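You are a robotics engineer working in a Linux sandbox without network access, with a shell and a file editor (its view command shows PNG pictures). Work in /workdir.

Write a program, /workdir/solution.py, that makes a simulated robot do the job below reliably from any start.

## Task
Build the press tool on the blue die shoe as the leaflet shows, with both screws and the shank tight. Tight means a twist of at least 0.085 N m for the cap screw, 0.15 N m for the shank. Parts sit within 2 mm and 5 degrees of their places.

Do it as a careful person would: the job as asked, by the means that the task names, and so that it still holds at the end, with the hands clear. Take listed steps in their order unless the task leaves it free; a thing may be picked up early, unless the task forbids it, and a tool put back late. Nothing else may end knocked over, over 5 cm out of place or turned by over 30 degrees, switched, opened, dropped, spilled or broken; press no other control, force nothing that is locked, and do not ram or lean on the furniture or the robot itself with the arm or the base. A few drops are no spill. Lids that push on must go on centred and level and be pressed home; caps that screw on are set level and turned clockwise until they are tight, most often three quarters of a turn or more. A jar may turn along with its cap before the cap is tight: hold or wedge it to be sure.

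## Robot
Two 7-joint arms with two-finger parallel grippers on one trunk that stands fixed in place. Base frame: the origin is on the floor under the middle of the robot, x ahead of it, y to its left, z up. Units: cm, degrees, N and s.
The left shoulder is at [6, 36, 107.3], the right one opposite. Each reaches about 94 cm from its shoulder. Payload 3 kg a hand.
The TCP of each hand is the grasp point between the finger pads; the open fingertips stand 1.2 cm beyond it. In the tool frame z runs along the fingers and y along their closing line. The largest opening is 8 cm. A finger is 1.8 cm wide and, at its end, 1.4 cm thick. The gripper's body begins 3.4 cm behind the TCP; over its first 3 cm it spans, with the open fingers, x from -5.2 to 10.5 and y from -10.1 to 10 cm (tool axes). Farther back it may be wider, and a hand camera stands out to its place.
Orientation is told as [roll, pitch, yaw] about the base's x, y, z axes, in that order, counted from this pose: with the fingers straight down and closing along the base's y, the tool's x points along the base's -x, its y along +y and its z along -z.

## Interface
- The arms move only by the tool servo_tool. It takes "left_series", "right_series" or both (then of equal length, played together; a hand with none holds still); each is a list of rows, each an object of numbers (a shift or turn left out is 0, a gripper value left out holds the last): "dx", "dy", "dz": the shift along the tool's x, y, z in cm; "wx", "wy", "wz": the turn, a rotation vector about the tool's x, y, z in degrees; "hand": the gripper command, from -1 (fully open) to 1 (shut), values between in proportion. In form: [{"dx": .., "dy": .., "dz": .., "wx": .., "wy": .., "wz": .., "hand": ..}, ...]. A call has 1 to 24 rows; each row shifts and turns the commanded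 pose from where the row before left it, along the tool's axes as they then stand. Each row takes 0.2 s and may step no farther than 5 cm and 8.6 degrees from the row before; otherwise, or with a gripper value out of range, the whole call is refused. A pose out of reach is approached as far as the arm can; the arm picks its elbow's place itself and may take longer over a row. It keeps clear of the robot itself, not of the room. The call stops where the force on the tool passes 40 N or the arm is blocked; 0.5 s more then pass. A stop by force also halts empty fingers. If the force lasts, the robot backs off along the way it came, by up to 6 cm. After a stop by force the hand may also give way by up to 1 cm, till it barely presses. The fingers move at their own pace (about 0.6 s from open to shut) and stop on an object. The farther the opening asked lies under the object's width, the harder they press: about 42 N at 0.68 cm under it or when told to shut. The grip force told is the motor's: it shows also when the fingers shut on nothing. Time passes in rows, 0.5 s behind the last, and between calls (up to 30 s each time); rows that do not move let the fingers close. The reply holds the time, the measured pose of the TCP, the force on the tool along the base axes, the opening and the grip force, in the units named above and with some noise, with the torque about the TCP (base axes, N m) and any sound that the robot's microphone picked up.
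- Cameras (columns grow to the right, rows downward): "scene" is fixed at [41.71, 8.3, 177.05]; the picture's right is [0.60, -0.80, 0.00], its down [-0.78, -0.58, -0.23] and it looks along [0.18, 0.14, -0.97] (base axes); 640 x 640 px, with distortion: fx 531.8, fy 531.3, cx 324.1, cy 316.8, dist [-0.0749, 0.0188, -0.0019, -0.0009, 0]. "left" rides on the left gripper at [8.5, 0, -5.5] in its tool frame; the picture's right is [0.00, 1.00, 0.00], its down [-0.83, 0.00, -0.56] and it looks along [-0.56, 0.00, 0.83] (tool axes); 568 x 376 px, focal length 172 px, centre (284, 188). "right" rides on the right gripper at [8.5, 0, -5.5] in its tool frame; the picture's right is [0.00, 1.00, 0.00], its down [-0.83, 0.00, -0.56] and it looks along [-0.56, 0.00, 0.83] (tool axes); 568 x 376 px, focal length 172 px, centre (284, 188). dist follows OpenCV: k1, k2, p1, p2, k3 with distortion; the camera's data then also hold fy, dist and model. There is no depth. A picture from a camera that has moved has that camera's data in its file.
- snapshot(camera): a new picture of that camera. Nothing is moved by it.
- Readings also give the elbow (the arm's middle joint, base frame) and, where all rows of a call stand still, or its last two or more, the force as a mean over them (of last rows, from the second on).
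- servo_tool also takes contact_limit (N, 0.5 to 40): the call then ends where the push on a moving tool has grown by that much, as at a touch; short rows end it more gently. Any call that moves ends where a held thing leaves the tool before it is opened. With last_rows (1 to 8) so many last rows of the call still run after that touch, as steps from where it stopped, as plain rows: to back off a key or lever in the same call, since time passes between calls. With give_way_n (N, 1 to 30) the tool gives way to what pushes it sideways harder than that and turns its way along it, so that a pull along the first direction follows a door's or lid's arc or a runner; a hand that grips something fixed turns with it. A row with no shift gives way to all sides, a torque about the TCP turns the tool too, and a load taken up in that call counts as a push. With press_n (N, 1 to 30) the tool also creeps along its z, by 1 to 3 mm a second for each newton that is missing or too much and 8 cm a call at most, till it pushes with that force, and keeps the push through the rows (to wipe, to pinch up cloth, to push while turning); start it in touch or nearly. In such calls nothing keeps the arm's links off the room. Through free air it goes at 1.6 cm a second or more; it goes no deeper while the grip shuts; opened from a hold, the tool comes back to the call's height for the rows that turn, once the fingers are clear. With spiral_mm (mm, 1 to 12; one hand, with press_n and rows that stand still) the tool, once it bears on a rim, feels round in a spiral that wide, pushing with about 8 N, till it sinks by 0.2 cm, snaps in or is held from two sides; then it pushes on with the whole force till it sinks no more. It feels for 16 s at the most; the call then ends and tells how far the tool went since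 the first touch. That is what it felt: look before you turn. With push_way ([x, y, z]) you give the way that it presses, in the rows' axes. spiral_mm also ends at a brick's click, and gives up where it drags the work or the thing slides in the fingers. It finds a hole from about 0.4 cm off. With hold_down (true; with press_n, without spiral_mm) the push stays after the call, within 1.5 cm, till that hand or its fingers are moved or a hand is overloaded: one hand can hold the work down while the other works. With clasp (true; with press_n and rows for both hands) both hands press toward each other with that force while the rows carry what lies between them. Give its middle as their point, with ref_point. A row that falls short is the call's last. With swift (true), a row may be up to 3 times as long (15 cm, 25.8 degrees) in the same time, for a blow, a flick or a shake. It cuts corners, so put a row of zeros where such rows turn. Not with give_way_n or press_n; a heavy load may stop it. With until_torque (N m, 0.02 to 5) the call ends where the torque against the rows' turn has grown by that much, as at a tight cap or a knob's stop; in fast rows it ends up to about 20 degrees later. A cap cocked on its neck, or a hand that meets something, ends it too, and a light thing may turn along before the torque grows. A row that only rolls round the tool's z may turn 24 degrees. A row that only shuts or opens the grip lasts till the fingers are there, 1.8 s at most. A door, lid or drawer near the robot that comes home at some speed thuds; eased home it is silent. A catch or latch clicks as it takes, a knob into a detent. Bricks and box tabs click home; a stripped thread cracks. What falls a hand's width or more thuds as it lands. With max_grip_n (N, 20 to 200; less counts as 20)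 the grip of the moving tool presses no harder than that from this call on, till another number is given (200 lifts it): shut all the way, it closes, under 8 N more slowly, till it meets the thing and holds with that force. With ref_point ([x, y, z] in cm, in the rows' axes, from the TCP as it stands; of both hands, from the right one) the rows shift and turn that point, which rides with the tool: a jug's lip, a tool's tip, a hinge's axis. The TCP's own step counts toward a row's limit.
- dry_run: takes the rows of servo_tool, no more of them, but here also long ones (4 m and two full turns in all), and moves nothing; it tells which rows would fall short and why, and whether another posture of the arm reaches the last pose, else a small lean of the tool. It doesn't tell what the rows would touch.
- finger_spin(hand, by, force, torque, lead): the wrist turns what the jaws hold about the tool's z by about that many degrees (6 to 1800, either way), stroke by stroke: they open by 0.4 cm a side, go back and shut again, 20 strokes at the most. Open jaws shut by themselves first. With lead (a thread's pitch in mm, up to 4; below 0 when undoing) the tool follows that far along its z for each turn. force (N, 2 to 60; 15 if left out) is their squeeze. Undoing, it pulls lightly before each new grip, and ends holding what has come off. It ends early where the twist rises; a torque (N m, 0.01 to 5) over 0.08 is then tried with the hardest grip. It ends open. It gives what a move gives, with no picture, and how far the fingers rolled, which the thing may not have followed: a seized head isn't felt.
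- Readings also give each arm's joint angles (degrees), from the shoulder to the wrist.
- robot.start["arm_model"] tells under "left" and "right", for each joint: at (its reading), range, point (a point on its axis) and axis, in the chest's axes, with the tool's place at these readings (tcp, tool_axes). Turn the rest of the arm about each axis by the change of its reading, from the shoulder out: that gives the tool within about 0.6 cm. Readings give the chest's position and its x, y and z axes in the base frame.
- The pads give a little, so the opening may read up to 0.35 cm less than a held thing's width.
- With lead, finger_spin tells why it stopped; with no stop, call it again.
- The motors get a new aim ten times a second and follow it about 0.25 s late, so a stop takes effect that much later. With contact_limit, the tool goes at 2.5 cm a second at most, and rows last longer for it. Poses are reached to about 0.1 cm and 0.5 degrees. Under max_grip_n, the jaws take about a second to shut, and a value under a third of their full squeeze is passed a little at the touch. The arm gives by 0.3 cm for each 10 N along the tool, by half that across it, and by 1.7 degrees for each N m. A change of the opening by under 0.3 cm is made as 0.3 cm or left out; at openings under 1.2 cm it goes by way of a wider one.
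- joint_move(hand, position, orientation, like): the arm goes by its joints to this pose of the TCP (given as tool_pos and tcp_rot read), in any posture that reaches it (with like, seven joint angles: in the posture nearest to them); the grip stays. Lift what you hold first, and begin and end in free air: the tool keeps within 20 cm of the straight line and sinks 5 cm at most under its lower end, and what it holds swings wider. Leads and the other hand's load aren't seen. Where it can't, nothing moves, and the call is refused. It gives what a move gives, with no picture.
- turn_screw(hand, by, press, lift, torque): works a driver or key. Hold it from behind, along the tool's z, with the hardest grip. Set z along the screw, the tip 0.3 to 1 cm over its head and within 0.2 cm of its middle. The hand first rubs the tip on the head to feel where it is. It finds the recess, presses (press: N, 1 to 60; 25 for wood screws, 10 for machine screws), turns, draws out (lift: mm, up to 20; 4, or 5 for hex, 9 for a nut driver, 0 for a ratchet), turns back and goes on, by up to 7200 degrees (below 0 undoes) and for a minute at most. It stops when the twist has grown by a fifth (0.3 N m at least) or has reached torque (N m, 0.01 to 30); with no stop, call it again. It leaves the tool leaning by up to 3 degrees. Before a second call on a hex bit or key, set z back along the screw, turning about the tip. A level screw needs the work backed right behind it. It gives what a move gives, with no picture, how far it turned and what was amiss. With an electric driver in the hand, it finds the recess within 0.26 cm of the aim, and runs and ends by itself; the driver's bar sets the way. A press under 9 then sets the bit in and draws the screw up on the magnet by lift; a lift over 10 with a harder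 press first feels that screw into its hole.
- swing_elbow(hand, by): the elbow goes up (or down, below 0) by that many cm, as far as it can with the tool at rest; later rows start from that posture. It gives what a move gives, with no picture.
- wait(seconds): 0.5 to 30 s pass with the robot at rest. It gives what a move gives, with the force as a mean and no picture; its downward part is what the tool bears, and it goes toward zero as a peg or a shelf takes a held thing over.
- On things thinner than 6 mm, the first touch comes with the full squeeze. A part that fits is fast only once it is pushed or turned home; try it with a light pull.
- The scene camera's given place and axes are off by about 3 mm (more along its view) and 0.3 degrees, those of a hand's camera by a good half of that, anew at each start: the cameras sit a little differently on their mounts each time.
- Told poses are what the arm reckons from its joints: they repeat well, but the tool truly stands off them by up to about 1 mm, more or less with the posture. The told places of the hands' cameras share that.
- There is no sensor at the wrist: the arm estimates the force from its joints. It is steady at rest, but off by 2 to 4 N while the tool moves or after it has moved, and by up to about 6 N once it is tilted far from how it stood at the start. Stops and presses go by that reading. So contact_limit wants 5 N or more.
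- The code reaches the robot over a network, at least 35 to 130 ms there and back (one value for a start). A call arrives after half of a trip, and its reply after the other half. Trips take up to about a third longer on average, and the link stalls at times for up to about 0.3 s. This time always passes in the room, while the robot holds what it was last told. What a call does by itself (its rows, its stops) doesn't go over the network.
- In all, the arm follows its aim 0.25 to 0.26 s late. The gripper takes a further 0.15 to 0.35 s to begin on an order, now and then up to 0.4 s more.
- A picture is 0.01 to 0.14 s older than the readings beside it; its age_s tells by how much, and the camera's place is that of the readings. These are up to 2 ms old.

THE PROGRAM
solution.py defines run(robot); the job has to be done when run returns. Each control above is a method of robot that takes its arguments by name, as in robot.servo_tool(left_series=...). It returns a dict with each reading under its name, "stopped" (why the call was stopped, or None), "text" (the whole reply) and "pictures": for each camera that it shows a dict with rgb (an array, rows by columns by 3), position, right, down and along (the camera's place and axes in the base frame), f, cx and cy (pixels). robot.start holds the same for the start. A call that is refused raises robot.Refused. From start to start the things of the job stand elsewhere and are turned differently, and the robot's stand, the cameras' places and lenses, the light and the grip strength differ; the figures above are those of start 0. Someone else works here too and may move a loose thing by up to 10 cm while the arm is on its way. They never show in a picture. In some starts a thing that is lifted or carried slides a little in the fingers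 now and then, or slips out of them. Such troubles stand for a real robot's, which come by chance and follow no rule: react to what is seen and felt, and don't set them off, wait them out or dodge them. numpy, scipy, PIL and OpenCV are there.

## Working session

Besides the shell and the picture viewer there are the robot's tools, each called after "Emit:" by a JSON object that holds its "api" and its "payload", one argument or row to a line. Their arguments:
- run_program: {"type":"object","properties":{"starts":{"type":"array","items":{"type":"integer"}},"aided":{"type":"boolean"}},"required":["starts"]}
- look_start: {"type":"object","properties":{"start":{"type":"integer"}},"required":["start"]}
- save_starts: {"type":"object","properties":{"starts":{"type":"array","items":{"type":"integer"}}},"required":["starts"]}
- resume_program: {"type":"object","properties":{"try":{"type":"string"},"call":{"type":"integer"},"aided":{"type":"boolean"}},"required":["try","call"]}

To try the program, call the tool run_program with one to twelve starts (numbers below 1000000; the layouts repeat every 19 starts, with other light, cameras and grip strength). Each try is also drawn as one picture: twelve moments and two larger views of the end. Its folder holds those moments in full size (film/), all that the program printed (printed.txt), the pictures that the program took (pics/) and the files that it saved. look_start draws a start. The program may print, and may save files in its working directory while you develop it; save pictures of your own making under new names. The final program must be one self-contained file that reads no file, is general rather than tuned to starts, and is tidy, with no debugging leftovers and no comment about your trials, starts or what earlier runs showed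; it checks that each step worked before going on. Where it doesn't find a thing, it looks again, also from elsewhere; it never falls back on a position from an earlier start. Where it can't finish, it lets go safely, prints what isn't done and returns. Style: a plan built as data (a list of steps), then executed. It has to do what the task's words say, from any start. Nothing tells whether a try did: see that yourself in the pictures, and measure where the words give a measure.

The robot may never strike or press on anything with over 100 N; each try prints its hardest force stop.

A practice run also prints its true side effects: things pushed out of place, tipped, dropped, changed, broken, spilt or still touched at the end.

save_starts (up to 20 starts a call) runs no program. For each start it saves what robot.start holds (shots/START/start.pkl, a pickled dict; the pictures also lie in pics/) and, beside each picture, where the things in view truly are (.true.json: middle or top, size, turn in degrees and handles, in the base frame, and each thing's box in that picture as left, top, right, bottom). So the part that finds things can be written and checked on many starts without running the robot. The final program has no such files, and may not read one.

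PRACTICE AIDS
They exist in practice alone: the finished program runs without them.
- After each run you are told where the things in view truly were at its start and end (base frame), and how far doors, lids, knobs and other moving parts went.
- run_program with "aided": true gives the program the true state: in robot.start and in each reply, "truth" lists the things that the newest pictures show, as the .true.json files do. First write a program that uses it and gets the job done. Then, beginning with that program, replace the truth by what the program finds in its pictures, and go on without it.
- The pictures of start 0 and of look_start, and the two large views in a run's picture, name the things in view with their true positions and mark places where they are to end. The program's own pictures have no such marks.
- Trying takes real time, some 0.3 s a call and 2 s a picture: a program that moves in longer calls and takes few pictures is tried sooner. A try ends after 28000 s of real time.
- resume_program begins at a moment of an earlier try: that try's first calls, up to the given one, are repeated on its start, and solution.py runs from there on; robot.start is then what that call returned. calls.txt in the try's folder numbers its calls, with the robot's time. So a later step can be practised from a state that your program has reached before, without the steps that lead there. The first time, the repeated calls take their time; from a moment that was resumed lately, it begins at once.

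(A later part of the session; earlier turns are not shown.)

```bash
cd /workdir && cat src/f_bench.py
```

```text
# --------------------------------------------------------------------------------------------------- knowing the bench

TALLEST = TABLE + 13.2
HIGH = TABLE + 29.0
WALL_ROOM = 17.0    # how far the TCP and the wrist stay from the wall, for the forearm's sake


class Bench:
    """What stands where, and how the hands get about between it."""

    def __init__(self, robot):
        self.robot = robot
        self.hands = [Hand(robot, "left"), Hand(robot, "right")]
        self.chart = Chart()
        self.things = []
        self.leaflets = []
        self.shoe = None
        self.load = None    # the grasp of what a hand holds
        self.bare = None    # for each cell of the chart, how far the bare bench reaches around it
        self.wall = -50.0   # the y at which the bench ends on the right; this near until it has been seen

    def loose(self, kind):
        return [thing for thing in self.things if thing.kind is kind and not thing.built]

    def built(self, kind):
        return [thing for thing in self.things if thing.kind is kind and thing.built]

    def others(self, thing):
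        return [other for other in self.things if other is not thing
                and np.linalg.norm(other.pose.pos - thing.pose.pos) < 25]

    def shift(self, thing, pose):
        """Gives a thing a new pose, and what it holds goes along."""
        for other in self.things:
            if other.holder is thing:
                other.pose = pose @ thing.pose.inverse() @ other.pose
        thing.pose = pose

    def obstacles(self, but=()):
        return np.vstack([skins(thing for thing in self.things if thing not in but), *map(leaflet_skin, self.leaflets)])

    def overview(self, aside=0.0):
        """Pictures of the whole bench from both hands and from the scene camera."""
        views = []
        for hand in sorted(self.hands, key=lambda h: h.aim.pos[2]):
            for x in (70, 54):
                self.travel(hand, Pose(np.array([x - aside, 2 + 24 * hand.sign + aside, HIGH]), tool_axes(0)), WIDEST)
                views.append(hand.look())
        return views, View(self.robot.snapshot(camera="scene")["pictures"]["scene"])

    def survey(self, aside=0.0):
        """Finds anew all that is not built in yet."""
        views, scene = self.overview(aside)
        self.leaflets = find_leaflets(views + [scene], self.chart) or self.leaflets
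        if self.shoe is None:
            for pose in find_boxes(views, SHOE, TABLE, self.chart)[:1]:
                self.shoe = Thing(SHOE, pose, built=True)
                self.things = [self.shoe] + [Thing(kind, pose @ upright(*place), True, self.shoe)
                                             for kind, place in SHOE_FIXINGS]
        green = (self.chart.paint(views, "green", TABLE)[0] > 0.5).astype(np.uint8)
        self.bare = cv2.distanceTransform(cv2.medianBlur(green, 5), cv2.DIST_L2, 3) * self.chart.cell
        self.wall = self.chart.xy[self.bare > 3, 1].min(initial=0) - 3
        self.things = [thing for thing in self.things if thing.built]
        for pose in find_boxes(views, BLOCK, TABLE, self.chart)[:1]:
            self.add_block(views, pose)
        self.add_plates(views)
        for kind in (BUSH, SPRING):
            poses = [pose for pose in find_blobs(views + [scene], kind) if not self.taken(pose.pos)]
            self.things += [Thing(kind, pose) for pose in poses[:2 - len(self.built(kind))]]
        for pose in find_blobs(views + [scene], DRIVER)[:1]:
            view = max(views, key=lambda v: v.shows(pose.out(skin(STAND))).mean() ** 3 * v.scale(pose.pos))
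            stand = Thing(STAND, search([view], STAND, pose, 2.0, range(0, 90, 3), [Thing(DRIVER, pose)]))
            self.things += [stand, Thing(DRIVER, stand.pose @ DRIVER_IN_STAND, holder=stand)]

    def taken(self, point):
        """Whether a known flat thing covers this place."""
        return any(thing.kind.box and (np.abs(thing.pose.into(point)[:2]) < np.divide(thing.kind.box, 2)).all()
                   for thing in self.things)

    def add_block(self, views, pose):
        def stocked(block):
            return [Thing(kind, block.pose @ upright(*place), holder=block) for kind, place in BLOCK_PLACES]

        def evidence(thing):
            return sum(edge_score([view], thing.kind, thing.pose, nudges, [thing.holder]).max() for view in near)

        near = sorted(views, key=lambda view: np.linalg.norm(view.camera.pos - pose.pos))[:2]
        nudges = np.array([(x, y, 0) for x in np.arange(-0.4, 0.5, 0.2) for y in np.arange(-0.4, 0.5, 0.2)])
        block = max((Thing(BLOCK, pose @ upright(0, 0, 0, yaw)) for yaw in (0, 180)),
                    key=lambda trial: sum(map(evidence, stocked(trial))))
        self.things.append(block)
        for kind in (PILLAR, PUNCH, SCREW, SHANK):
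            stock = sorted((thing for thing in stocked(block) if thing.kind is kind), key=evidence)
            self.things += stock[len(self.built(kind)):]

    def add_plates(self, views):
        def brightness(pose):
            points = pose.out([(x, y, 1.0) for x in (-5, -2.6, 0, 2.6, 5) for y in (-1, 1)])
            return np.median(np.concatenate([sample(view.hsv, view.project(points))[view.shows(points), 2]
                                             for view in views]))

        for kinds in ((BRIDGE,), (PUNCH_PLATE, STRIPPER)):
            kinds = [kind for kind in kinds if not self.built(kind)]
            if kinds:
                poses = [pose for pose in find_boxes(views, kinds[0], PLATE_REST, self.chart, 4)
                         if not self.taken(pose.pos)]
                self.things += [Thing(*pair) for pair in zip(kinds, sorted(poses[:len(kinds)], key=brightness))]

    def holder_for(self, kind):
        return next(iter(self.loose(STAND if kind is DRIVER else BLOCK)), None)

    def sockets(self, thing):
        """The poses of a thing in the free holes of the block or the stand that take it."""
        holder = self.holder_for(thing.kind)
        holes = [upright(*at) for kind, at in BLOCK_PLACES if kind is thing.kind]
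        holes += [DRIVER_IN_STAND] * (thing.kind is DRIVER)
        return [holder.pose @ hole for hole in holes if holder and all(
            other is thing or np.linalg.norm(other.pose.pos - holder.pose.out(hole.pos)) > 1
            for other in self.loose(thing.kind))]

    def room_at(self, spots, thing):
        """How far the bench is bare around each spot, but for the thing."""
        bare = sample(self.bare, (spots[:, :2] - self.chart.xy[0, 0]) / self.chart.cell)
        return np.minimum(bare, KDTree(self.obstacles([thing])[:, :2]).query(spots[:, :2])[0])

    def free_spots(self, thing):
        """A few places on the bare bench near the shoe, those with the most room first."""
        spots = self.chart.points(TABLE)[::6, ::6].reshape(-1, 3)
        room = self.room_at(spots, thing)
        away = np.linalg.norm((spots[:, :2] - [60, self.shoe.pose.pos[1]]) * [1, 0.6], axis=1)
        merit = np.where((room > 4) & (spots[:, 0] > 44), np.minimum(room, 10) - (away / 9) ** 2, -np.inf)
        found = []
        while len(found) < 4 and np.isfinite(merit.max()):
            found.append(spots[merit.argmax()])
            merit[np.linalg.norm(spots - found[-1], axis=1) < 7] = -np.inf
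        return found

    def load_of(self, hand):
        return self.load if self.load and self.load.hand is hand else None

    def headroom(self, hand, tools, floor=TABLE):
        """The least height of the TCP at which hand and load, placed like these tools, clear all things."""
        def cells(points):
            return tuple(np.clip(np.round(points[:, :2] + [0, 100]).astype(int), 0, 199).T)

        load = self.load_of(hand)
        points, heights = self.obstacles([load and load.thing]), np.full((200, 200), floor)
        np.maximum.at(heights, cells(points), points[:, 2])
        heights = cv2.dilate(heights, cv2.getStructuringElement(cv2.MORPH_ELLIPSE, (7, 7)))
        body = np.vstack([box_points(*box, 3) for box in HAND_BOXES + finger_boxes(0) + finger_boxes(6)])
        carried = load.hold.into(skin(load.thing.kind)) if load else np.zeros((0, 3))
        needs = []
        for tool in map(hand.within_reach, tools):
            forearm = [arc(end - 6 * UP, 4, 8)[0] for end in hand.forearm(tool)]
            parts = np.vstack([tool.out(body), tool.out(carried) - UP, *forearm])
            needs.append((heights[cells(parts)] - parts[:, 2]).max() + tool.pos[2])
        return max(needs) + 1.5

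    def travel(self, hand, goal, opening=None):
        """Up, over all that is or may be near the way, and down to the goal; an empty hand takes the opening."""
        start = hand.aim
        far = np.linalg.norm((goal.pos - start.pos)[:2]) > 10
        skewed = far and hand.skewed
        height = self.headroom(hand, [start] + hand.way(start, goal, 2, 10), TALLEST if far else TABLE)
        height = max(height + 5 * skewed, start.pos[2], goal.pos[2])
        if start.pos[2] < height - 0.1:
            hand.move(hand.within_reach(Pose(np.r_[start.pos[:2], height], start.axes), 0.2))
        if skewed:
            with suppress(self.robot.Refused):
                hand.unskew()
        over = [Pose(np.r_[goal.pos[:2], height], goal.axes)] * bool(goal.pos[2] < height - 0.1)
        hand.move(*over, goal, opening=None if self.load_of(hand) else opening)

    def parking(self, hand):
        """Where a hand waits: high up at its own side, the right one clear of the wall."""
        spot = (52, 56) if hand.sign > 0 else (58, self.wall + 22)
        return Pose(np.array([*spot, HIGH + 2]), tool_axes(0))

    def make_room(self, hand):
        other = self.hands[hand.sign > 0]
        if np.linalg.norm(other.aim.pos - self.parking(other).pos) > 3:
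            self.travel(other, self.parking(other))

    def apart(self, hand, point):
        """How far a point is from where the other hand waits."""
        return hand.sign * (point[1] - self.parking(self.hands[hand.sign > 0]).pos[1])

    def hand_for(self, point):
        """A hand that reaches the point with its fingers straight down, the nearer one if both do."""
        hand = max(self.hands, key=lambda hand: (
            self.apart(hand, point) > 25, min(hand.spare_reach(Pose(point, FINGERS_DOWN)), 2.5),
            -np.linalg.norm(hand.aim.pos - point)))
        self.make_room(hand)
        return hand

    def look_around(self, hand, tool, turns=(-90, 90)):
        """Pictures from the tool pose, or as near over it as there is room, with the wrist at each of the turns."""
        turns = sorted(turns, reverse=bool(hand.wound(hand.aim) > 0))
        tool = tool @ upright(0, 0, 0, hand.wound(tool) - turns[0])
        tool.pos[2] = max(tool.pos[2], self.headroom(hand, hand.roll(tool, turns[0] - turns[-1])))
        self.travel(hand, hand.within_reach(tool, 0.45), WIDEST)
        views = [hand.look()]
        for angle in -np.diff(turns):
            hand.glide(hand.roll(hand.aim, angle, 18))
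            views.append(hand.look())
        for view, sheet in product(views, map(leaflet_skin, self.leaflets)):
            ahead = sheet[view.camera.into(sheet)[:, 2] > 0.3]
            if view.shows(ahead).any():
                view.cover(ahead)
        return views

    def look_down(self, point):
        """Pictures from three sides, with the TCP of a hand at the point."""
        point = np.maximum(point, (42, self.wall + WALL_ROOM, 0))
        hand = self.hand_for(point)
        return self.look_around(hand, hand.within_reach(Pose(point, FINGERS_DOWN), 1.0), (-115, 0, 115))


# ------------------------------------------------------------------------------------------------------ choosing grips

LEANS = (0, 8, -8, 14, -14, 20, -20, 27, -27, -34, -42)
GAP = 0.8    # how much wider than a part the fingers open


@dataclass(eq=False)
class Grasp:
    hand: Hand
    thing: Thing
    hold: Pose                # the tool in the thing's frame
    tools: list               # the tool's poses where it takes the thing and at the goals
    cost: float
    first_hold: Pose = None   # the hold as it was when the fingers shut
    misses: int = 0           # how often the thing has met a rim since


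def tip_depth(lean):
    """How far over a face the TCP is when the fingertips just clear it."""
    return np.abs(heading(lean)) @ [1.2, 0.9, 0] + 0.13


def holds(kind, pose, lean):
    """The ways in which a tool with this lean may sit on a part as it stands or lies, with their costs."""
    usual = kind.grip + tip_depth(lean) - tip_depth(0)
    if kind.box:
        for x, z in product((0, -1.5, 1.5, -3, 3), np.unique(np.maximum(usual, tip_depth(lean) + [-1, 0, 0.25]))):
            yield 4 * abs(x) + 10 * (z - usual), Pose(np.array([x - 0.35, 0, z]), tool_axes(0, lean))
        return
    if pose.tilt < 15:
        yield 0, Pose(usual * UP, tool_axes(0, lean))
        return
    low, high, radius = kind.drums[-1]
    waist = high - min((high - low) / 2, 1.3)
    for along in np.arange(waist, min(waist - 0.1, low + 2.5), -1.6):
        spot = pose.out(along * UP) + max(tip_depth(lean) - radius, 0) * UP
        for yaw in bearing(pose.axes[:, 2]) + np.array([0, 180]):
            yield 0.5 * (waist - along), pose.inverse() @ Pose(spot, tool_axes(yaw, lean))


class Planner(Bench):
    """Chooses the hand and the grip for a thing."""

    def __init__(self, robot):
        super().__init__(robot)
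        self.failed = []    # (hand, tool pose) of each stance that has not worked

    def stance_cost(self, hand, tool, opening, points):
        """How awkward a tool pose is; infinite where it is out of reach or too near to something."""
        lean = 180 - tool.tilt
        if lean > 64 or abs(tool.axes[2, 1]) > 0.5:
            return np.inf
        spare = min(hand.spare_reach(tool), hand.spare_reach(tool.shifted(8 * UP)))
        twist, wrist = abs(hand.wound(tool)), hand.wrist(tool)
        apart = min(self.apart(hand, tool.pos), self.apart(hand, wrist))
        if spare < 0.45 or twist > 135 or apart < 23 or min(tool.pos[1], wrist[1]) < self.wall + WALL_ROOM:
            return np.inf
        fingers, body = hand_clearance(tool, opening, points, hand.forearm(tool))
        if fingers < 0.08 or body < 0.4:
            return np.inf
        failures = sum(other is hand and np.linalg.norm(tried.pos - tool.pos) < 1.2
                       and np.linalg.norm(tried.axes - tool.axes) < 0.4 for other, tried in self.failed)
        elbow_at_wall = 0.4 * max(lean - 35, 0) * (hand.sign < 0)
        return (lean / 6 + elbow_at_wall + 4 * max(1.5 - spare, 0) + (twist / 90) ** 2 + 0.1 * max(34 - apart, 0)
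                + 12 * max(0.6 - fingers, 0) + 4 * max(1.6 - body, 0) + 10 * failures)

    def best_stance(self, hand, thing, pose, hold, points=None):
        """The cheapest tool pose that holds the thing at pose, turned any way that it may be, with its cost."""
        points = self.obstacles([thing]) if points is None else points
        points = points[np.linalg.norm(points - pose.pos, axis=1) < 32]
        tools = [pose @ upright(0, 0, 0, yaw) @ hold for yaw in thing.kind.turns]
        return min(((self.stance_cost(hand, tool, thing.kind.width + GAP, points), tool) for tool in tools),
                   key=lambda stance: stance[0])

    def cheapest_grasp(self, things, goals):
        best = Grasp(None, None, None, [], np.inf)
        obstacles = {thing: self.obstacles([thing]) for thing in things}
        starts = [(thing, pose) for thing in things for pose in thing.ways_up]
        for lean, (thing, start), hand in product(LEANS, starts, self.hands):
            for cost, hold in holds(thing.kind, start, lean):
                tools = []
                for pose in [start, *goals]:
                    if cost + abs(lean) / 6 * (not tools) >= best.cost:
                        break
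                    extra, tool = self.best_stance(hand, thing, pose, hold, obstacles[thing])
                    cost, tools = cost + extra, tools + [tool]
                else:
                    best = min(best, Grasp(hand, thing, hold, tools, cost), key=lambda grasp: grasp.cost)
        return best if best.hand else None

    def plan_grasp(self, things, goals):
        """The best way to take one of the things and bring it to the goals without a new grip, or None."""
        for _ in range(8):
            grasp = self.cheapest_grasp(things, goals)
            if not grasp or all(tool.tilt > 165 for tool in grasp.tools):
                return grasp
            self.make_room(grasp.hand)
            for count in range(1, len(grasp.tools) + 1):
                if not grasp.hand.reaches(grasp.tools[:count]):
                    self.failed.append((grasp.hand, grasp.tools[count - 1]))
                    break
            else:
                return grasp
        return None

    def resting_places(self, thing):
        """Poses on the bare bench in which a thing can be let go to stand, or else to lie handily."""
        kind, spots = thing.kind, self.free_spots(thing)
        if kind.stands:
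            yield from (resting(kind, spot, yaw) for spot, yaw in product(spots, (-90, 0) if kind.box else (0,)))
        if kind.box:
            return
        if kind.stands:
            yield from (resting(kind, spot, yaw, 24) for spot, yaw in product(spots, (0, -60, 60)))
        points, lies = self.obstacles([thing]), []
        for spot, yaw in product(spots, range(0, 360, 30)):
            pose = resting(kind, spot, yaw, lying_tilt(kind))
            tool = pose @ next(holds(kind, pose, LEANS[-1]))[1]
            if thing.pose.tilt > 150 and not kind.reversible:
                pose = resting(kind, spot + 0.7 * UP, yaw, 120)
            lies.append((min(self.stance_cost(hand, tool, WIDEST, points) for hand in self.hands), pose))
        yield from (pose for cost, pose in sorted(lies, key=lambda lie: lie[0])[:6] if np.isfinite(cost))

    def pushes(self, thing, points):
        """Level shifts that would bring a thing to where a hand takes it with ease, best first."""
        def cost_after(shift):
            pose = thing.pose.shifted(shift)
            return min(20, *[self.best_stance(hand, thing, pose, hold, points)[0]
                             for hand in self.hands for _, hold in holds(thing.kind, pose, 0)])

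        lengthwise, steps = bearing(thing.pose.axes[:, 0 if thing.kind.box else 2]), np.arange(1, 16)[:, None]
        shifts = np.array([steps * heading(lengthwise + angle) for angle in range(0, 360, 15)])
        middles = thing.middle + shifts.reshape(-1, 3)
        free = possible(thing.kind, middles, np.tile(thing.pose.axes, (len(middles), 1, 1)), self.others(thing))
        shifts = shifts[:, 2::3][np.logical_and.accumulate(free.reshape(shifts.shape[:2]), 1)[:, 2::3]]
        room = np.minimum(self.room_at(thing.middle + shifts, thing), 6)
        return shifts[np.argsort([cost_after(shift) + 0.2 * np.linalg.norm(shift) for shift in shifts] - room)]

    def plan_push(self, thing):
        """A hand, the poses through which its shut fingertips push a thing into the open, and the thing's shift."""
        body, points = thing.pose.out(skin(thing.kind)), self.obstacles([thing])
        points = points[np.linalg.norm(points - thing.middle, axis=1) < 40]
        with_body, under = np.vstack([points, body]), np.r_[thing.middle[:2], max(body[:, 2].min(), TABLE)]
        for shift in self.pushes(thing, points):
            way, plans = unit(shift), []
            rear = under + ((body - under) @ way).min() * way
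            for hand, yaw, lean, aside in product(self.hands, range(0, 360, 90), LEANS, (0, -0.7, 0.7)):
                axes = tool_axes(bearing(way) + yaw, lean)
                tool = Pose(rear + aside * np.cross(UP, way) + (tip_depth(lean) + 0.1) * UP, axes)
                path = [tool.shifted(by) for by in np.linspace(-(2 + abs(lean) / 40) * way, shift - 1.2 * way, 8)]
                rides_up = 1.8 * axes[:, 2] @ way > min((radius for *_, radius in thing.kind.drums), default=0.5)
                cost = 3 * abs(aside) + (np.inf if rides_up else self.stance_cost(hand, path[0], 0, with_body))
                if np.isfinite(cost):
                    plans.append((cost, hand, path))
            for _, hand, path in sorted(plans, key=lambda plan: plan[0]):
                if all(np.isfinite(self.stance_cost(hand, tool, 0, points)) for tool in path[1:]):
                    return hand, path, shift
        raise Trouble(f"the {thing.kind.name} cannot be reached where it is")
```

```bash
cd /workdir && cat src/g_handling.py
```

```text
# ------------------------------------------------------------------------------------------ keeping track of the parts

# Height of each part's foot over the shoe's foot, once it is put in.
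LEVEL = {SHOE: 0.0, PILLAR: 0.5, BUSH: 1.5, STRIPPER: 3.7, SPRING: 4.5, PUNCH_PLATE: 7.5, PUNCH: 4.0,
         BRIDGE: 8.7, SCREW: 8.65, SHANK: 10.05}
NEARBY, ASTRAY = 3.0, 16.0    # how far a part may have gone that has tipped over, or fallen


@dataclass(frozen=True)
class Seat:
    """A part's place in the press tool."""
    kind: Kind
    x: float               # along the shoe
    guide: Kind            # the part that shows where it goes in
    entry: float           # how far over its place it begins to go in
    lifts: tuple = (0,)    # how far over its place it may be let go, to slide home by itself; best first

    def on(self, kind):
        """Its pose in the frame of the shoe, or of a plate under it."""
        return upright(self.x, 0, LEVEL[self.kind] - LEVEL[kind])

    def __str__(self):
        return f"the {'' if not self.x else 'left ' if self.x < 0 else 'right '}{self.kind.name}"


def both(kind, x, *details):
    return [Seat(kind, side * x, *details) for side in (-1, 1)]


STACK = [*both(PILLAR, PILLAR_X, SHOE, 1.9), *both(BUSH, PUNCH_X, SHOE, 0.9), Seat(STRIPPER, 0, PILLAR, 5.8),
         *both(SPRING, PILLAR_X, PILLAR, 5.0, (0, 1.0)), Seat(PUNCH_PLATE, 0, PILLAR, 2.0),
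         *both(PUNCH, PUNCH_X, PUNCH_PLATE, 4.7, (0.3, 1.3)), Seat(BRIDGE, 0, PUNCH_PLATE, 0.9)]
SCREWS = both(SCREW, SCREW_X, BRIDGE, 1.85, (0, 0.7))
TOP = Seat(SHANK, 0, BRIDGE, 0.45)


class Finder(Planner):
    """Tells exactly where parts are, and looks for those that have gone."""

    def __init__(self, robot):
        super().__init__(robot)
        self.surveyed = False
        self.vain_searches = 0

    def place_of(self, seat):
        return self.shoe.pose @ seat.on(SHOE)

    def find_all(self):
        wanted = {PILLAR: 2, BUSH: 2, SPRING: 2, STRIPPER: 1, PUNCH_PLATE: 1, BRIDGE: 1, DRIVER: 1}
        self.surveyed = True
        for aside in (0, 6, -6):
            self.survey(aside)
            if self.shoe and all(len(self.loose(kind) + self.built(kind)) == n for kind, n in wanted.items()):
                return
        if not self.shoe:
            raise Trouble("the die shoe is not to be seen")

    def calibrate(self):
        for hand in self.hands[::-1]:
            self.make_room(hand)
            views = []
            for yaw, height, opening in ((0, 14.5, WIDEST), (-100 * hand.sign, 12, 4.5), (0, 10, 1.5)):
                self.travel(hand, hand.within_reach(Pose(self.shoe.pose.out(height * UP), tool_axes(yaw)), 2), opening)
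                views.append(hand.look())
            self.shift(self.shoe, hand.calibrate(views, self.shoe.pose))

    def sight(self, views, thing, spread):
        """A thing's pose as the views show it, or None if it is not there."""
        kind, others = thing.kind, self.others(thing)
        swing = int(2 + 3 * spread) if kind.box or thing.pose.tilt > 15 else 0
        start = search(views, kind, thing.pose, spread, range(-swing, swing + 1), others)
        rise = min(spread / 2, 0.15) * (len(views) > 1)
        pose, support = refine(views, kind, thing.pose, (spread, spread, rise, 0, 0, swing), start, others)
        return Pose(np.r_[pose.pos[:2], thing.pose.pos[2]], pose.axes) if support > 0.4 else None

    def sight_leaning(self, views, thing, socket, depth, spread):
        """The pose of a rod that may lean in its hole, or None; socket is its pose when upright."""
        others, pivot = self.others(thing), Pose(socket.out(depth / 2 * UP))
        shift = search(views, thing.kind, socket, spread, others=others).pos - socket.pos
        lean = turn(np.degrees(np.cross(UP, shift)) / (0.75 * thing.kind.height - depth / 2))
        start = Pose(pivot.pos, lean) @ pivot.inverse() @ socket
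        pose, support = refine(views, thing.kind, socket, (0.02, 0.02, 0.03, 2, 2, 0), start, others, pivot)
        return pose if support > 0.4 else None

    def sight_loose(self, views, thing, spread):
        """Brings a loose thing's pose up to date, with that of what it stands in."""
        if thing.holder:
            self.sight_loose(views, thing.holder, spread)
        if thing.holder and thing.kind is DRIVER:
            pose = self.sight_leaning(views, thing, thing.holder.pose @ DRIVER_IN_STAND, 3.5, 0.6)
        else:
            pose = self.sight(views, thing, 0.12 if thing.holder else spread)
        if not pose:
            thing.doubt = NEARBY
            raise Trouble(f"the {thing.kind.name} is no longer where it was")
        self.shift(thing, pose)

    def sight_built(self, views, kind):
        """The pose of the shoe, or of a plate on it, as this hand sees it from here."""
        pose = self.sight(views, self.built(kind)[0], 0.45)
        if not pose:
            raise Trouble(f"the {kind.name} is not to be made out")
        if kind is not SHOE:
            self.shift(self.built(kind)[0], pose)
        return pose

    def sight_seat(self, views, seat):
        """The poses at which a part goes into its seat and comes to rest there."""
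        if seat.guide is not PILLAR:
            return [self.sight_built(views, seat.guide) @ seat.on(seat.guide)] * 2
        shoe = self.sight_built(views, SHOE)
        tops = []
        for pillar in self.built(PILLAR):
            x = PILLAR_X * np.sign(shoe.into(pillar.pose.pos)[0])
            if seat.x in (0, x):
                socket = shoe @ upright(x, 0, LEVEL[PILLAR])
                pose = self.sight_leaning(views, pillar, socket, 1.9, 0.15) or socket
                tops.append((x, socket.into(pose.out(PILLAR.height * UP))[:2]))
        swing = sum(np.degrees(shift[1] / (2 * x)) for x, shift in tops)
        place = shoe @ seat.on(SHOE)
        return place @ upright(*np.mean([shift for _, shift in tops], 0), 0, swing), place

    def sight_seated(self, thing, seat, hand=None, sunk=0.0):
        """Looks whether a part is down in its seat, or that far lower, and notes its pose if it is."""
        kind, others, guide = thing.kind, self.others(thing), SHOE if seat.guide is PILLAR else seat.guide
        top = self.place_of(seat).out(kind.height * UP)
        views = self.look_around(hand or self.hand_for(top), Pose(top + 3 * UP, FINGERS_DOWN))
        place = (self.sight_built(views, guide) @ seat.on(guide)).shifted(-sunk * UP)
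        if kind is PILLAR:
            thing.pose = place
            return bool(self.sight_leaning(views, thing, place, 1.9, 0.15))
        shifts = np.array(list(product((-0.08, 0, 0.08), (-0.08, 0, 0.08), np.arange(0, 1.0, 0.1))))
        scores = edge_score(views, kind, place, shifts, others) - 0.05 * shifts[:, 2]
        slack = (0.1, 0.1, 0.3, 0, 0, 2) if kind.box else (0.03, 0.03, 0.3, 0, 0, 0)
        pose, support = refine(views, kind, place, slack, place.shifted(shifts[scores.argmax()]), others, place)
        if support < (0.62 if kind.stands else 0.4) or pose.pos[2] > place.pos[2] + 0.34:
            return False
        thing.pose = Pose(np.r_[pose.pos[:2], place.pos[2]], pose.axes)
        return True

    def places_to_look(self, thing, others, guesses):
        """Where a part that has gone may be, from ever wider looks; each new search looks from elsewhere."""
        near = np.r_[thing.middle[:2], TABLE + 1] + 7 * np.sqrt(self.vain_searches) * heading(137 * self.vain_searches)
        if thing.doubt <= NEARBY:
            yield thing.middle
        for spread, height in ((ASTRAY, 14), (34, 26)):
            views, spots = self.look_down(near + height * UP), []
            for _, pose in locate(views, thing.kind, near, spread, others, guesses):
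                spot = Thing(thing.kind, pose).middle
                if len(spots) < 3 and all(np.linalg.norm(spot - other) > NEARBY for other in spots):
                    spots.append(spot)
                    yield spot

    def relocate(self, thing):
        """Finds a part however it stands or lies."""
        kind, sockets, score, pose = thing.kind, self.sockets(thing), 0, None
        seats = [seat for seat in [*STACK, *SCREWS, TOP] if seat.kind is kind][len(self.built(kind)):]
        others = [other for other in self.things if other is not thing]
        guesses = [thing.pose, *sockets, *map(self.place_of, seats)]
        under = [seat for seat in seats if np.linalg.norm((self.place_of(seat).pos - thing.pose.pos)[:2]) < 1]
        with suppress(Trouble):
            if under and self.sight_seated(thing, under[0]):
                thing.doubt = 0
                return
        for spot in self.places_to_look(thing, others, guesses):
            best = locate(self.look_down(spot + 6 * UP), kind, spot, NEARBY, others, guesses)[0]
            score, pose = best if best[0] > score else (score, pose)
            if score > 0.72:
                break
        self.vain_searches = 0 if score > 0.58 else self.vain_searches + 1
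        if self.vain_searches:
            self.surveyed = False
            raise Trouble(f"the {kind.name} is nowhere to be seen")
        if kind.box:
            turned = thing.pose.yaw - pose.yaw
            pose = pose @ upright(0, 0, 0, turned - wrap(turned, 90 if kind is STAND else 180))
        self.shift(thing, pose)
        thing.holder, thing.doubt, thing.handled = None, 0, True
        for socket in sockets:
            if any(np.linalg.norm(way_up.pos - socket.pos) < 0.6 for way_up in thing.ways_up):
                thing.pose, thing.holder = socket, self.holder_for(kind)


# ------------------------------------------------------------------------------------------------------ handling parts

# Where to aim after each miss, along the tool's x and y.
HOPS = 0.14 * np.array([(0, 0, 0), (0, 0, 0), (1, 0, 0), (-1, 0, 0), (0, 1, 0), (0, -1, 0)])


def between_pads(kind, held):
    """A part's pose in the tool frame once the pads have centred it."""
    if kind.box:
        righting = np.cross(held.axes[:, 1] * np.sign(held.axes[1, 1]), [0, 1, 0])
    else:
        righting = np.cross(held.axes[:, 2], unit(held.axes[:, 2] * [1, 0, 1]))
    return Pose(held.pos * [1, 0, 1], turn(np.degrees(righting)) @ held.axes)


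class Fitter(Finder):
    """Takes parts and puts them into their places."""

    def __init__(self, robot):
        super().__init__(robot)
        self.stance = None    # the hand and the tool pose that it is making for

    def take(self, grasp):
        """Looks at a thing from several sides, grips it and lifts it."""
        hand, thing, kind, tool = grasp.hand, grasp.thing, grasp.thing.kind, grasp.tools[0]
        thing.pose = min(thing.ways_up, key=lambda pose: (pose.inverse() @ tool @ grasp.hold.inverse()).tilt)
        hold, clear = thing.pose.inverse() @ tool, thing.top - tool.pos[2] + 2.2
        self.make_room(hand)
        self.stance = hand, tool
        self.travel(hand, tool.shifted((clear + 5.5) * UP), kind.width + GAP)
        self.sight_loose([hand.look()], thing, 0.25 if thing.handled else 1.0)
        around = self.look_around(hand, (thing.pose @ hold).shifted(clear * UP))
        self.travel(hand, (thing.pose @ hold).shifted(clear * UP), kind.width + GAP)
        for views in ([hand.look()], around):
            self.sight_loose(views, thing, 0.25)
        tool, axis = thing.pose @ hold, thing.pose.axes[:, 2] if thing.holder else UP
        thing.handled, thing.doubt = True, NEARBY
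        touched = hand.feel(tool.shifted((clear - 0.3) * axis), tool, limit=8, step=0.5)
        if touched and hand.pose.pos[2] > tool.pos[2] + 0.3:
            hand.back_off(clear * UP)
            raise Trouble(f"the fingers met something over the {kind.name}")
        hand.fingers(0)
        grasp.hold = grasp.first_hold = between_pads(kind, hand.pose.inverse() @ thing.pose).inverse()
        self.load, thing.holder = grasp, None
        self.check_grip()
        self.stance = None
        if hand.feel(hand.aim.shifted((4.0 if kind is DRIVER else 2.5) * axis), limit=18, step=0.5):
            self.check_grip()
            self.let_go()
            raise Trouble(f"the {kind.name} does not come free")

    def check_grip(self):
        """Makes sure that the load is still in the fingers."""
        hand, thing = self.load.hand, self.load.thing
        thing.pose = hand.pose @ self.load.hold.inverse()
        if abs(hand.opening + 0.1 - thing.kind.width) > 0.3:
            self.let_go()
            thing.doubt = NEARBY if thing.pose.pos[2] < TABLE + 4 else ASTRAY
            raise Trouble(f"the {thing.kind.name} is not in the fingers")

    def check_load(self, views):
        """Sees how the load sits in the fingers, and leaves it out of the views."""
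        self.check_grip()
        load, kind = self.load, self.load.thing.kind
        close, level = [view.from_tool() for view in views], Pose(np.zeros(3), self.stance[1].axes.T)
        level = level @ upright(0, 0, 0, load.hand.yaw_of(self.stance[1]))
        held = find_slide(close, kind, load.hold.inverse(), -level.axes[:, 2], load.misses > 0)
        drop, swing = (0.02, 3) if load.misses and not kind.reversible else (0.1, 1 if kind.box else 0.2)
        slack = (0.1, 0.04, drop, 0.5, swing, 0.5) if kind.box else (0.02, 0.03, drop, 0.2, swing, 0)
        exact, support = refine(close, kind, held, slack, frame=level)
        load.hold = (exact if support > 0.5 and kind is not DRIVER else held).inverse()
        for view in views:
            view.cover(view.tool.out(load.hold.into(skin(kind))))

    def tool_for(self, goal, stance):
        """The tool pose nearest to stance that holds the load at goal."""
        now = stance @ self.load.hold.inverse()
        change = turn(np.degrees(np.cross(now.axes[:, 2], goal.axes[:, 2])))
        if self.load.thing.kind.box:
            change = turn([0, 0, wrap(goal.yaw - now.yaw, 180)]) @ change
        return Pose(goal.pos, change @ now.axes) @ self.load.hold

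    def bring(self, stance, entry, aim):
        """Carries the load to just over where it goes in; gives the tool's poses for those that aim(views) tells."""
        hand, hop = self.load.hand, stance.axes @ HOPS[self.load.misses % len(HOPS)] * [1, 1, 0]
        self.stance = hand, stance
        views = self.look_around(hand, stance.shifted((entry + 2.3) * UP))
        self.check_load(views)
        tools = [self.tool_for(goal, stance).shifted(hop) for goal in aim(views)]
        self.travel(hand, tools[0].shifted((entry + 1.6) * UP))
        for height in (1.0, 0.65, 0.4):
            hand.move(tools[0].shifted((entry + height) * UP), point=self.load.hold.inverse().pos)
        return tools

    def lower(self, first, last, entry, end=-0.45):
        """Lowers the load by feel: softly into its hole at the tool pose first, and on to end over last."""
        def short():
            self.check_grip()
            return hand.pose.pos[2] - last.pos[2]

        load, hand = self.load, self.load.hand
        limit = 10 if load.thing.kind.reversible else 6
        touched = entry and hand.feel(first.shifted((entry - 0.65) * UP), limit=limit, step=0.12)
        if not touched or short() < max(entry - 0.4, 0.28):
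            for hop in HOPS:
                hand.feel(last.shifted(hop + end * UP))
                if short() < max(end, 0) + 0.3 or not entry:
                    return
                hand.follow([hand.aim.shifted(0.4 * UP)] * 2 + [last.shifted(hop + (short() + 0.3) * UP)])
            if entry - short() > 1.2 - 0.3 * min(load.misses, 3):
                return
            load.hold = load.first_hold
        elif short() > entry + 0.25:
            load.hold = (hand.pose @ load.hold.inverse()).shifted((entry - short()) * UP).inverse() @ hand.pose
        load.misses += 1
        hand.back_off((max(entry - short(), 0) + 2) * UP)
        raise Trouble(f"the {load.thing.kind.name} does not go in")

    def let_go(self):
        hand = self.load.hand
        self.load = None
        hand.fingers(hand.opening + GAP)
        hand.back_off(3.5 * UP)

    def fetch(self, things, places):
        """Has one of the things in the hand, ready for the first of the places that allows it.

        Gives that place and the tool's pose there, or None.
        """
        for place in places:
            if self.load:
                cost, stance = self.best_stance(self.load.hand, self.load.thing, place, self.load.hold)
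                if np.isfinite(cost):
                    return place, stance
            elif grasp := self.plan_grasp(things, [place]):
                self.take(grasp)
                return place, grasp.tools[-1]
        return None

    def to_hand(self, kind):
        """The parts of a kind from which the next is to be chosen."""
        if not self.loose(kind):
            self.things.append(Thing(kind, self.shoe.pose, doubt=ASTRAY))
            raise Trouble(f"no {kind.name} has been found")
        return [thing for thing in self.loose(kind) if thing.handled] or self.loose(kind)

    def put_down(self, place, stance):
        """Sets the load into its hole in the block or the stand, or on the bench."""
        def aim(views):
            if holder:
                self.sight_loose(views, holder, 0.6)
            return [holder.pose @ inside if holder else place] * 2

        hand, thing = self.load.hand, self.load.thing
        holder = self.holder_for(thing.kind) if place.pos[2] > TABLE + 0.1 and place.tilt < 5 else None
        inside, depth = (holder.pose.inverse() @ place, holder.top - place.pos[2]) if holder else (None, 0)
        self.lower(*self.bring(stance, depth, aim), depth)
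        self.let_go()
        self.stance = None
        thing.pose, thing.holder = holder.pose @ inside if holder else place, holder
        thing.doubt = 0 if place.tilt < 5 else NEARBY
        if holder:
            self.sight_loose([hand.look()], thing, 0.3)

    def lay_down(self):
        """Lowers the load, however it is held, till it touches the bare bench, and lets go."""
        hand, thing = self.load.hand, self.load.thing
        for spot in self.free_spots(thing)[:1]:
            self.travel(hand, Pose(spot + 14 * UP, tool_axes(hand.easy_yaw(spot))))
        hand.feel(hand.aim.shifted((TABLE + 1.3 - hand.aim.pos[2]) * UP))
        self.check_grip()
        self.let_go()

    def push(self, thing):
        """Pushes a thing that cannot be gripped where it is into the open."""
        thing.handled, thing.doubt = True, NEARBY
        hand, path, shift = self.plan_push(thing)
        self.make_room(hand)
        self.stance = hand, path[0]
        self.travel(hand, path[0].shifted(4 * UP), 0)
        if hand.feel(path[0], limit=8, step=0.5):
            hand.back_off(0.25 * UP)
        hand.feel(hand.aim.shifted(path[-1].pos - path[0].pos), limit=10, step=0.5)
        hand.back_off(UP - 0.6 * unit(shift))
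        thing.pose = thing.pose.shifted(shift)

    def set_aside(self, thing):
        """Moves a thing to where it can be taken with a new grip."""
        places = chain([] if thing.holder else self.sockets(thing), self.resting_places(thing))
        found = (self.load or self.plan_grasp([thing], [])) and self.fetch([thing], places)
        if found:
            self.put_down(*found)
        elif self.load:
            self.lay_down()
        elif thing.holder:
            raise Trouble(f"the {thing.kind.name} cannot be brought from where it is")
        else:
            self.push(thing)

    def gather(self, kind):
        """Brings the parts that stand far out to where a hand takes them with ease."""
        if self.load:
            self.set_aside(self.load.thing)
        for thing in self.loose(kind):
            grasp = self.cheapest_grasp([thing], [])
            if grasp and grasp.tools[0].tilt < 170:
                self.set_aside(thing)

    def insert(self, seat):
        """Takes a part and lowers it into its seat; gives the hand and the part."""
        place = self.place_of(seat)
        for _ in range(4):
            things = self.to_hand(seat.kind)
            if found := self.fetch(things, [place.shifted(lift * UP) for lift in seat.lifts]):
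                break
            self.set_aside(self.load.thing if self.load else things[0])
            self.recover()
        else:
            raise Trouble(f"no grip is found for the {seat.kind.name}")
        hand, thing, lift = self.load.hand, self.load.thing, found[0].pos - place.pos
        first, last = self.bring(found[1].shifted(-lift), seat.entry, lambda views: self.sight_seat(views, seat))
        self.lower(first, last, seat.entry, lift[2] if lift[2] > 0.5 else -0.45)
        if seat.kind.box:
            hand.settle(last)
        self.let_go()
        thing.pose, self.stance = place, None
        return hand, thing

    def fit(self, seat):
        """Has a part put into its seat, unless a search has found one there, and sees that it sits."""
        home = Thing(seat.kind, self.place_of(seat))
        thing = min(self.to_hand(seat.kind), key=lambda part: np.linalg.norm(part.middle - home.middle))
        seems_home = not self.load and home.contains(thing.pose.out(core(seat.kind))).all()
        if not (seems_home and self.sight_seated(thing, seat)):
            hand, thing = self.insert(seat)
            if not self.sight_seated(thing, seat, hand):
                raise Trouble(f"the {seat.kind.name} is not seen in its place")
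        thing.built, thing.doubt = True, 0
        thing.holder = self.built(seat.guide)[0] if seat.guide in (PUNCH_PLATE, BRIDGE) and not seat.kind.box else None

    def recover(self):
        """After a trouble, makes sure what the hand holds and where each thing is."""
        stance, self.stance = self.stance, None
        if self.load:
            self.load.hand.fingers(0)
            try:
                self.check_grip()
            except Trouble:
                stance = None
        if stance:
            self.failed.append(stance)
        while gone := [thing for thing in self.things if thing.doubt and thing is not (self.load and self.load.thing)]:
            if gone[0].handled or self.surveyed or self.load:
                self.relocate(gone[0])
            else:
                self.find_all()
```

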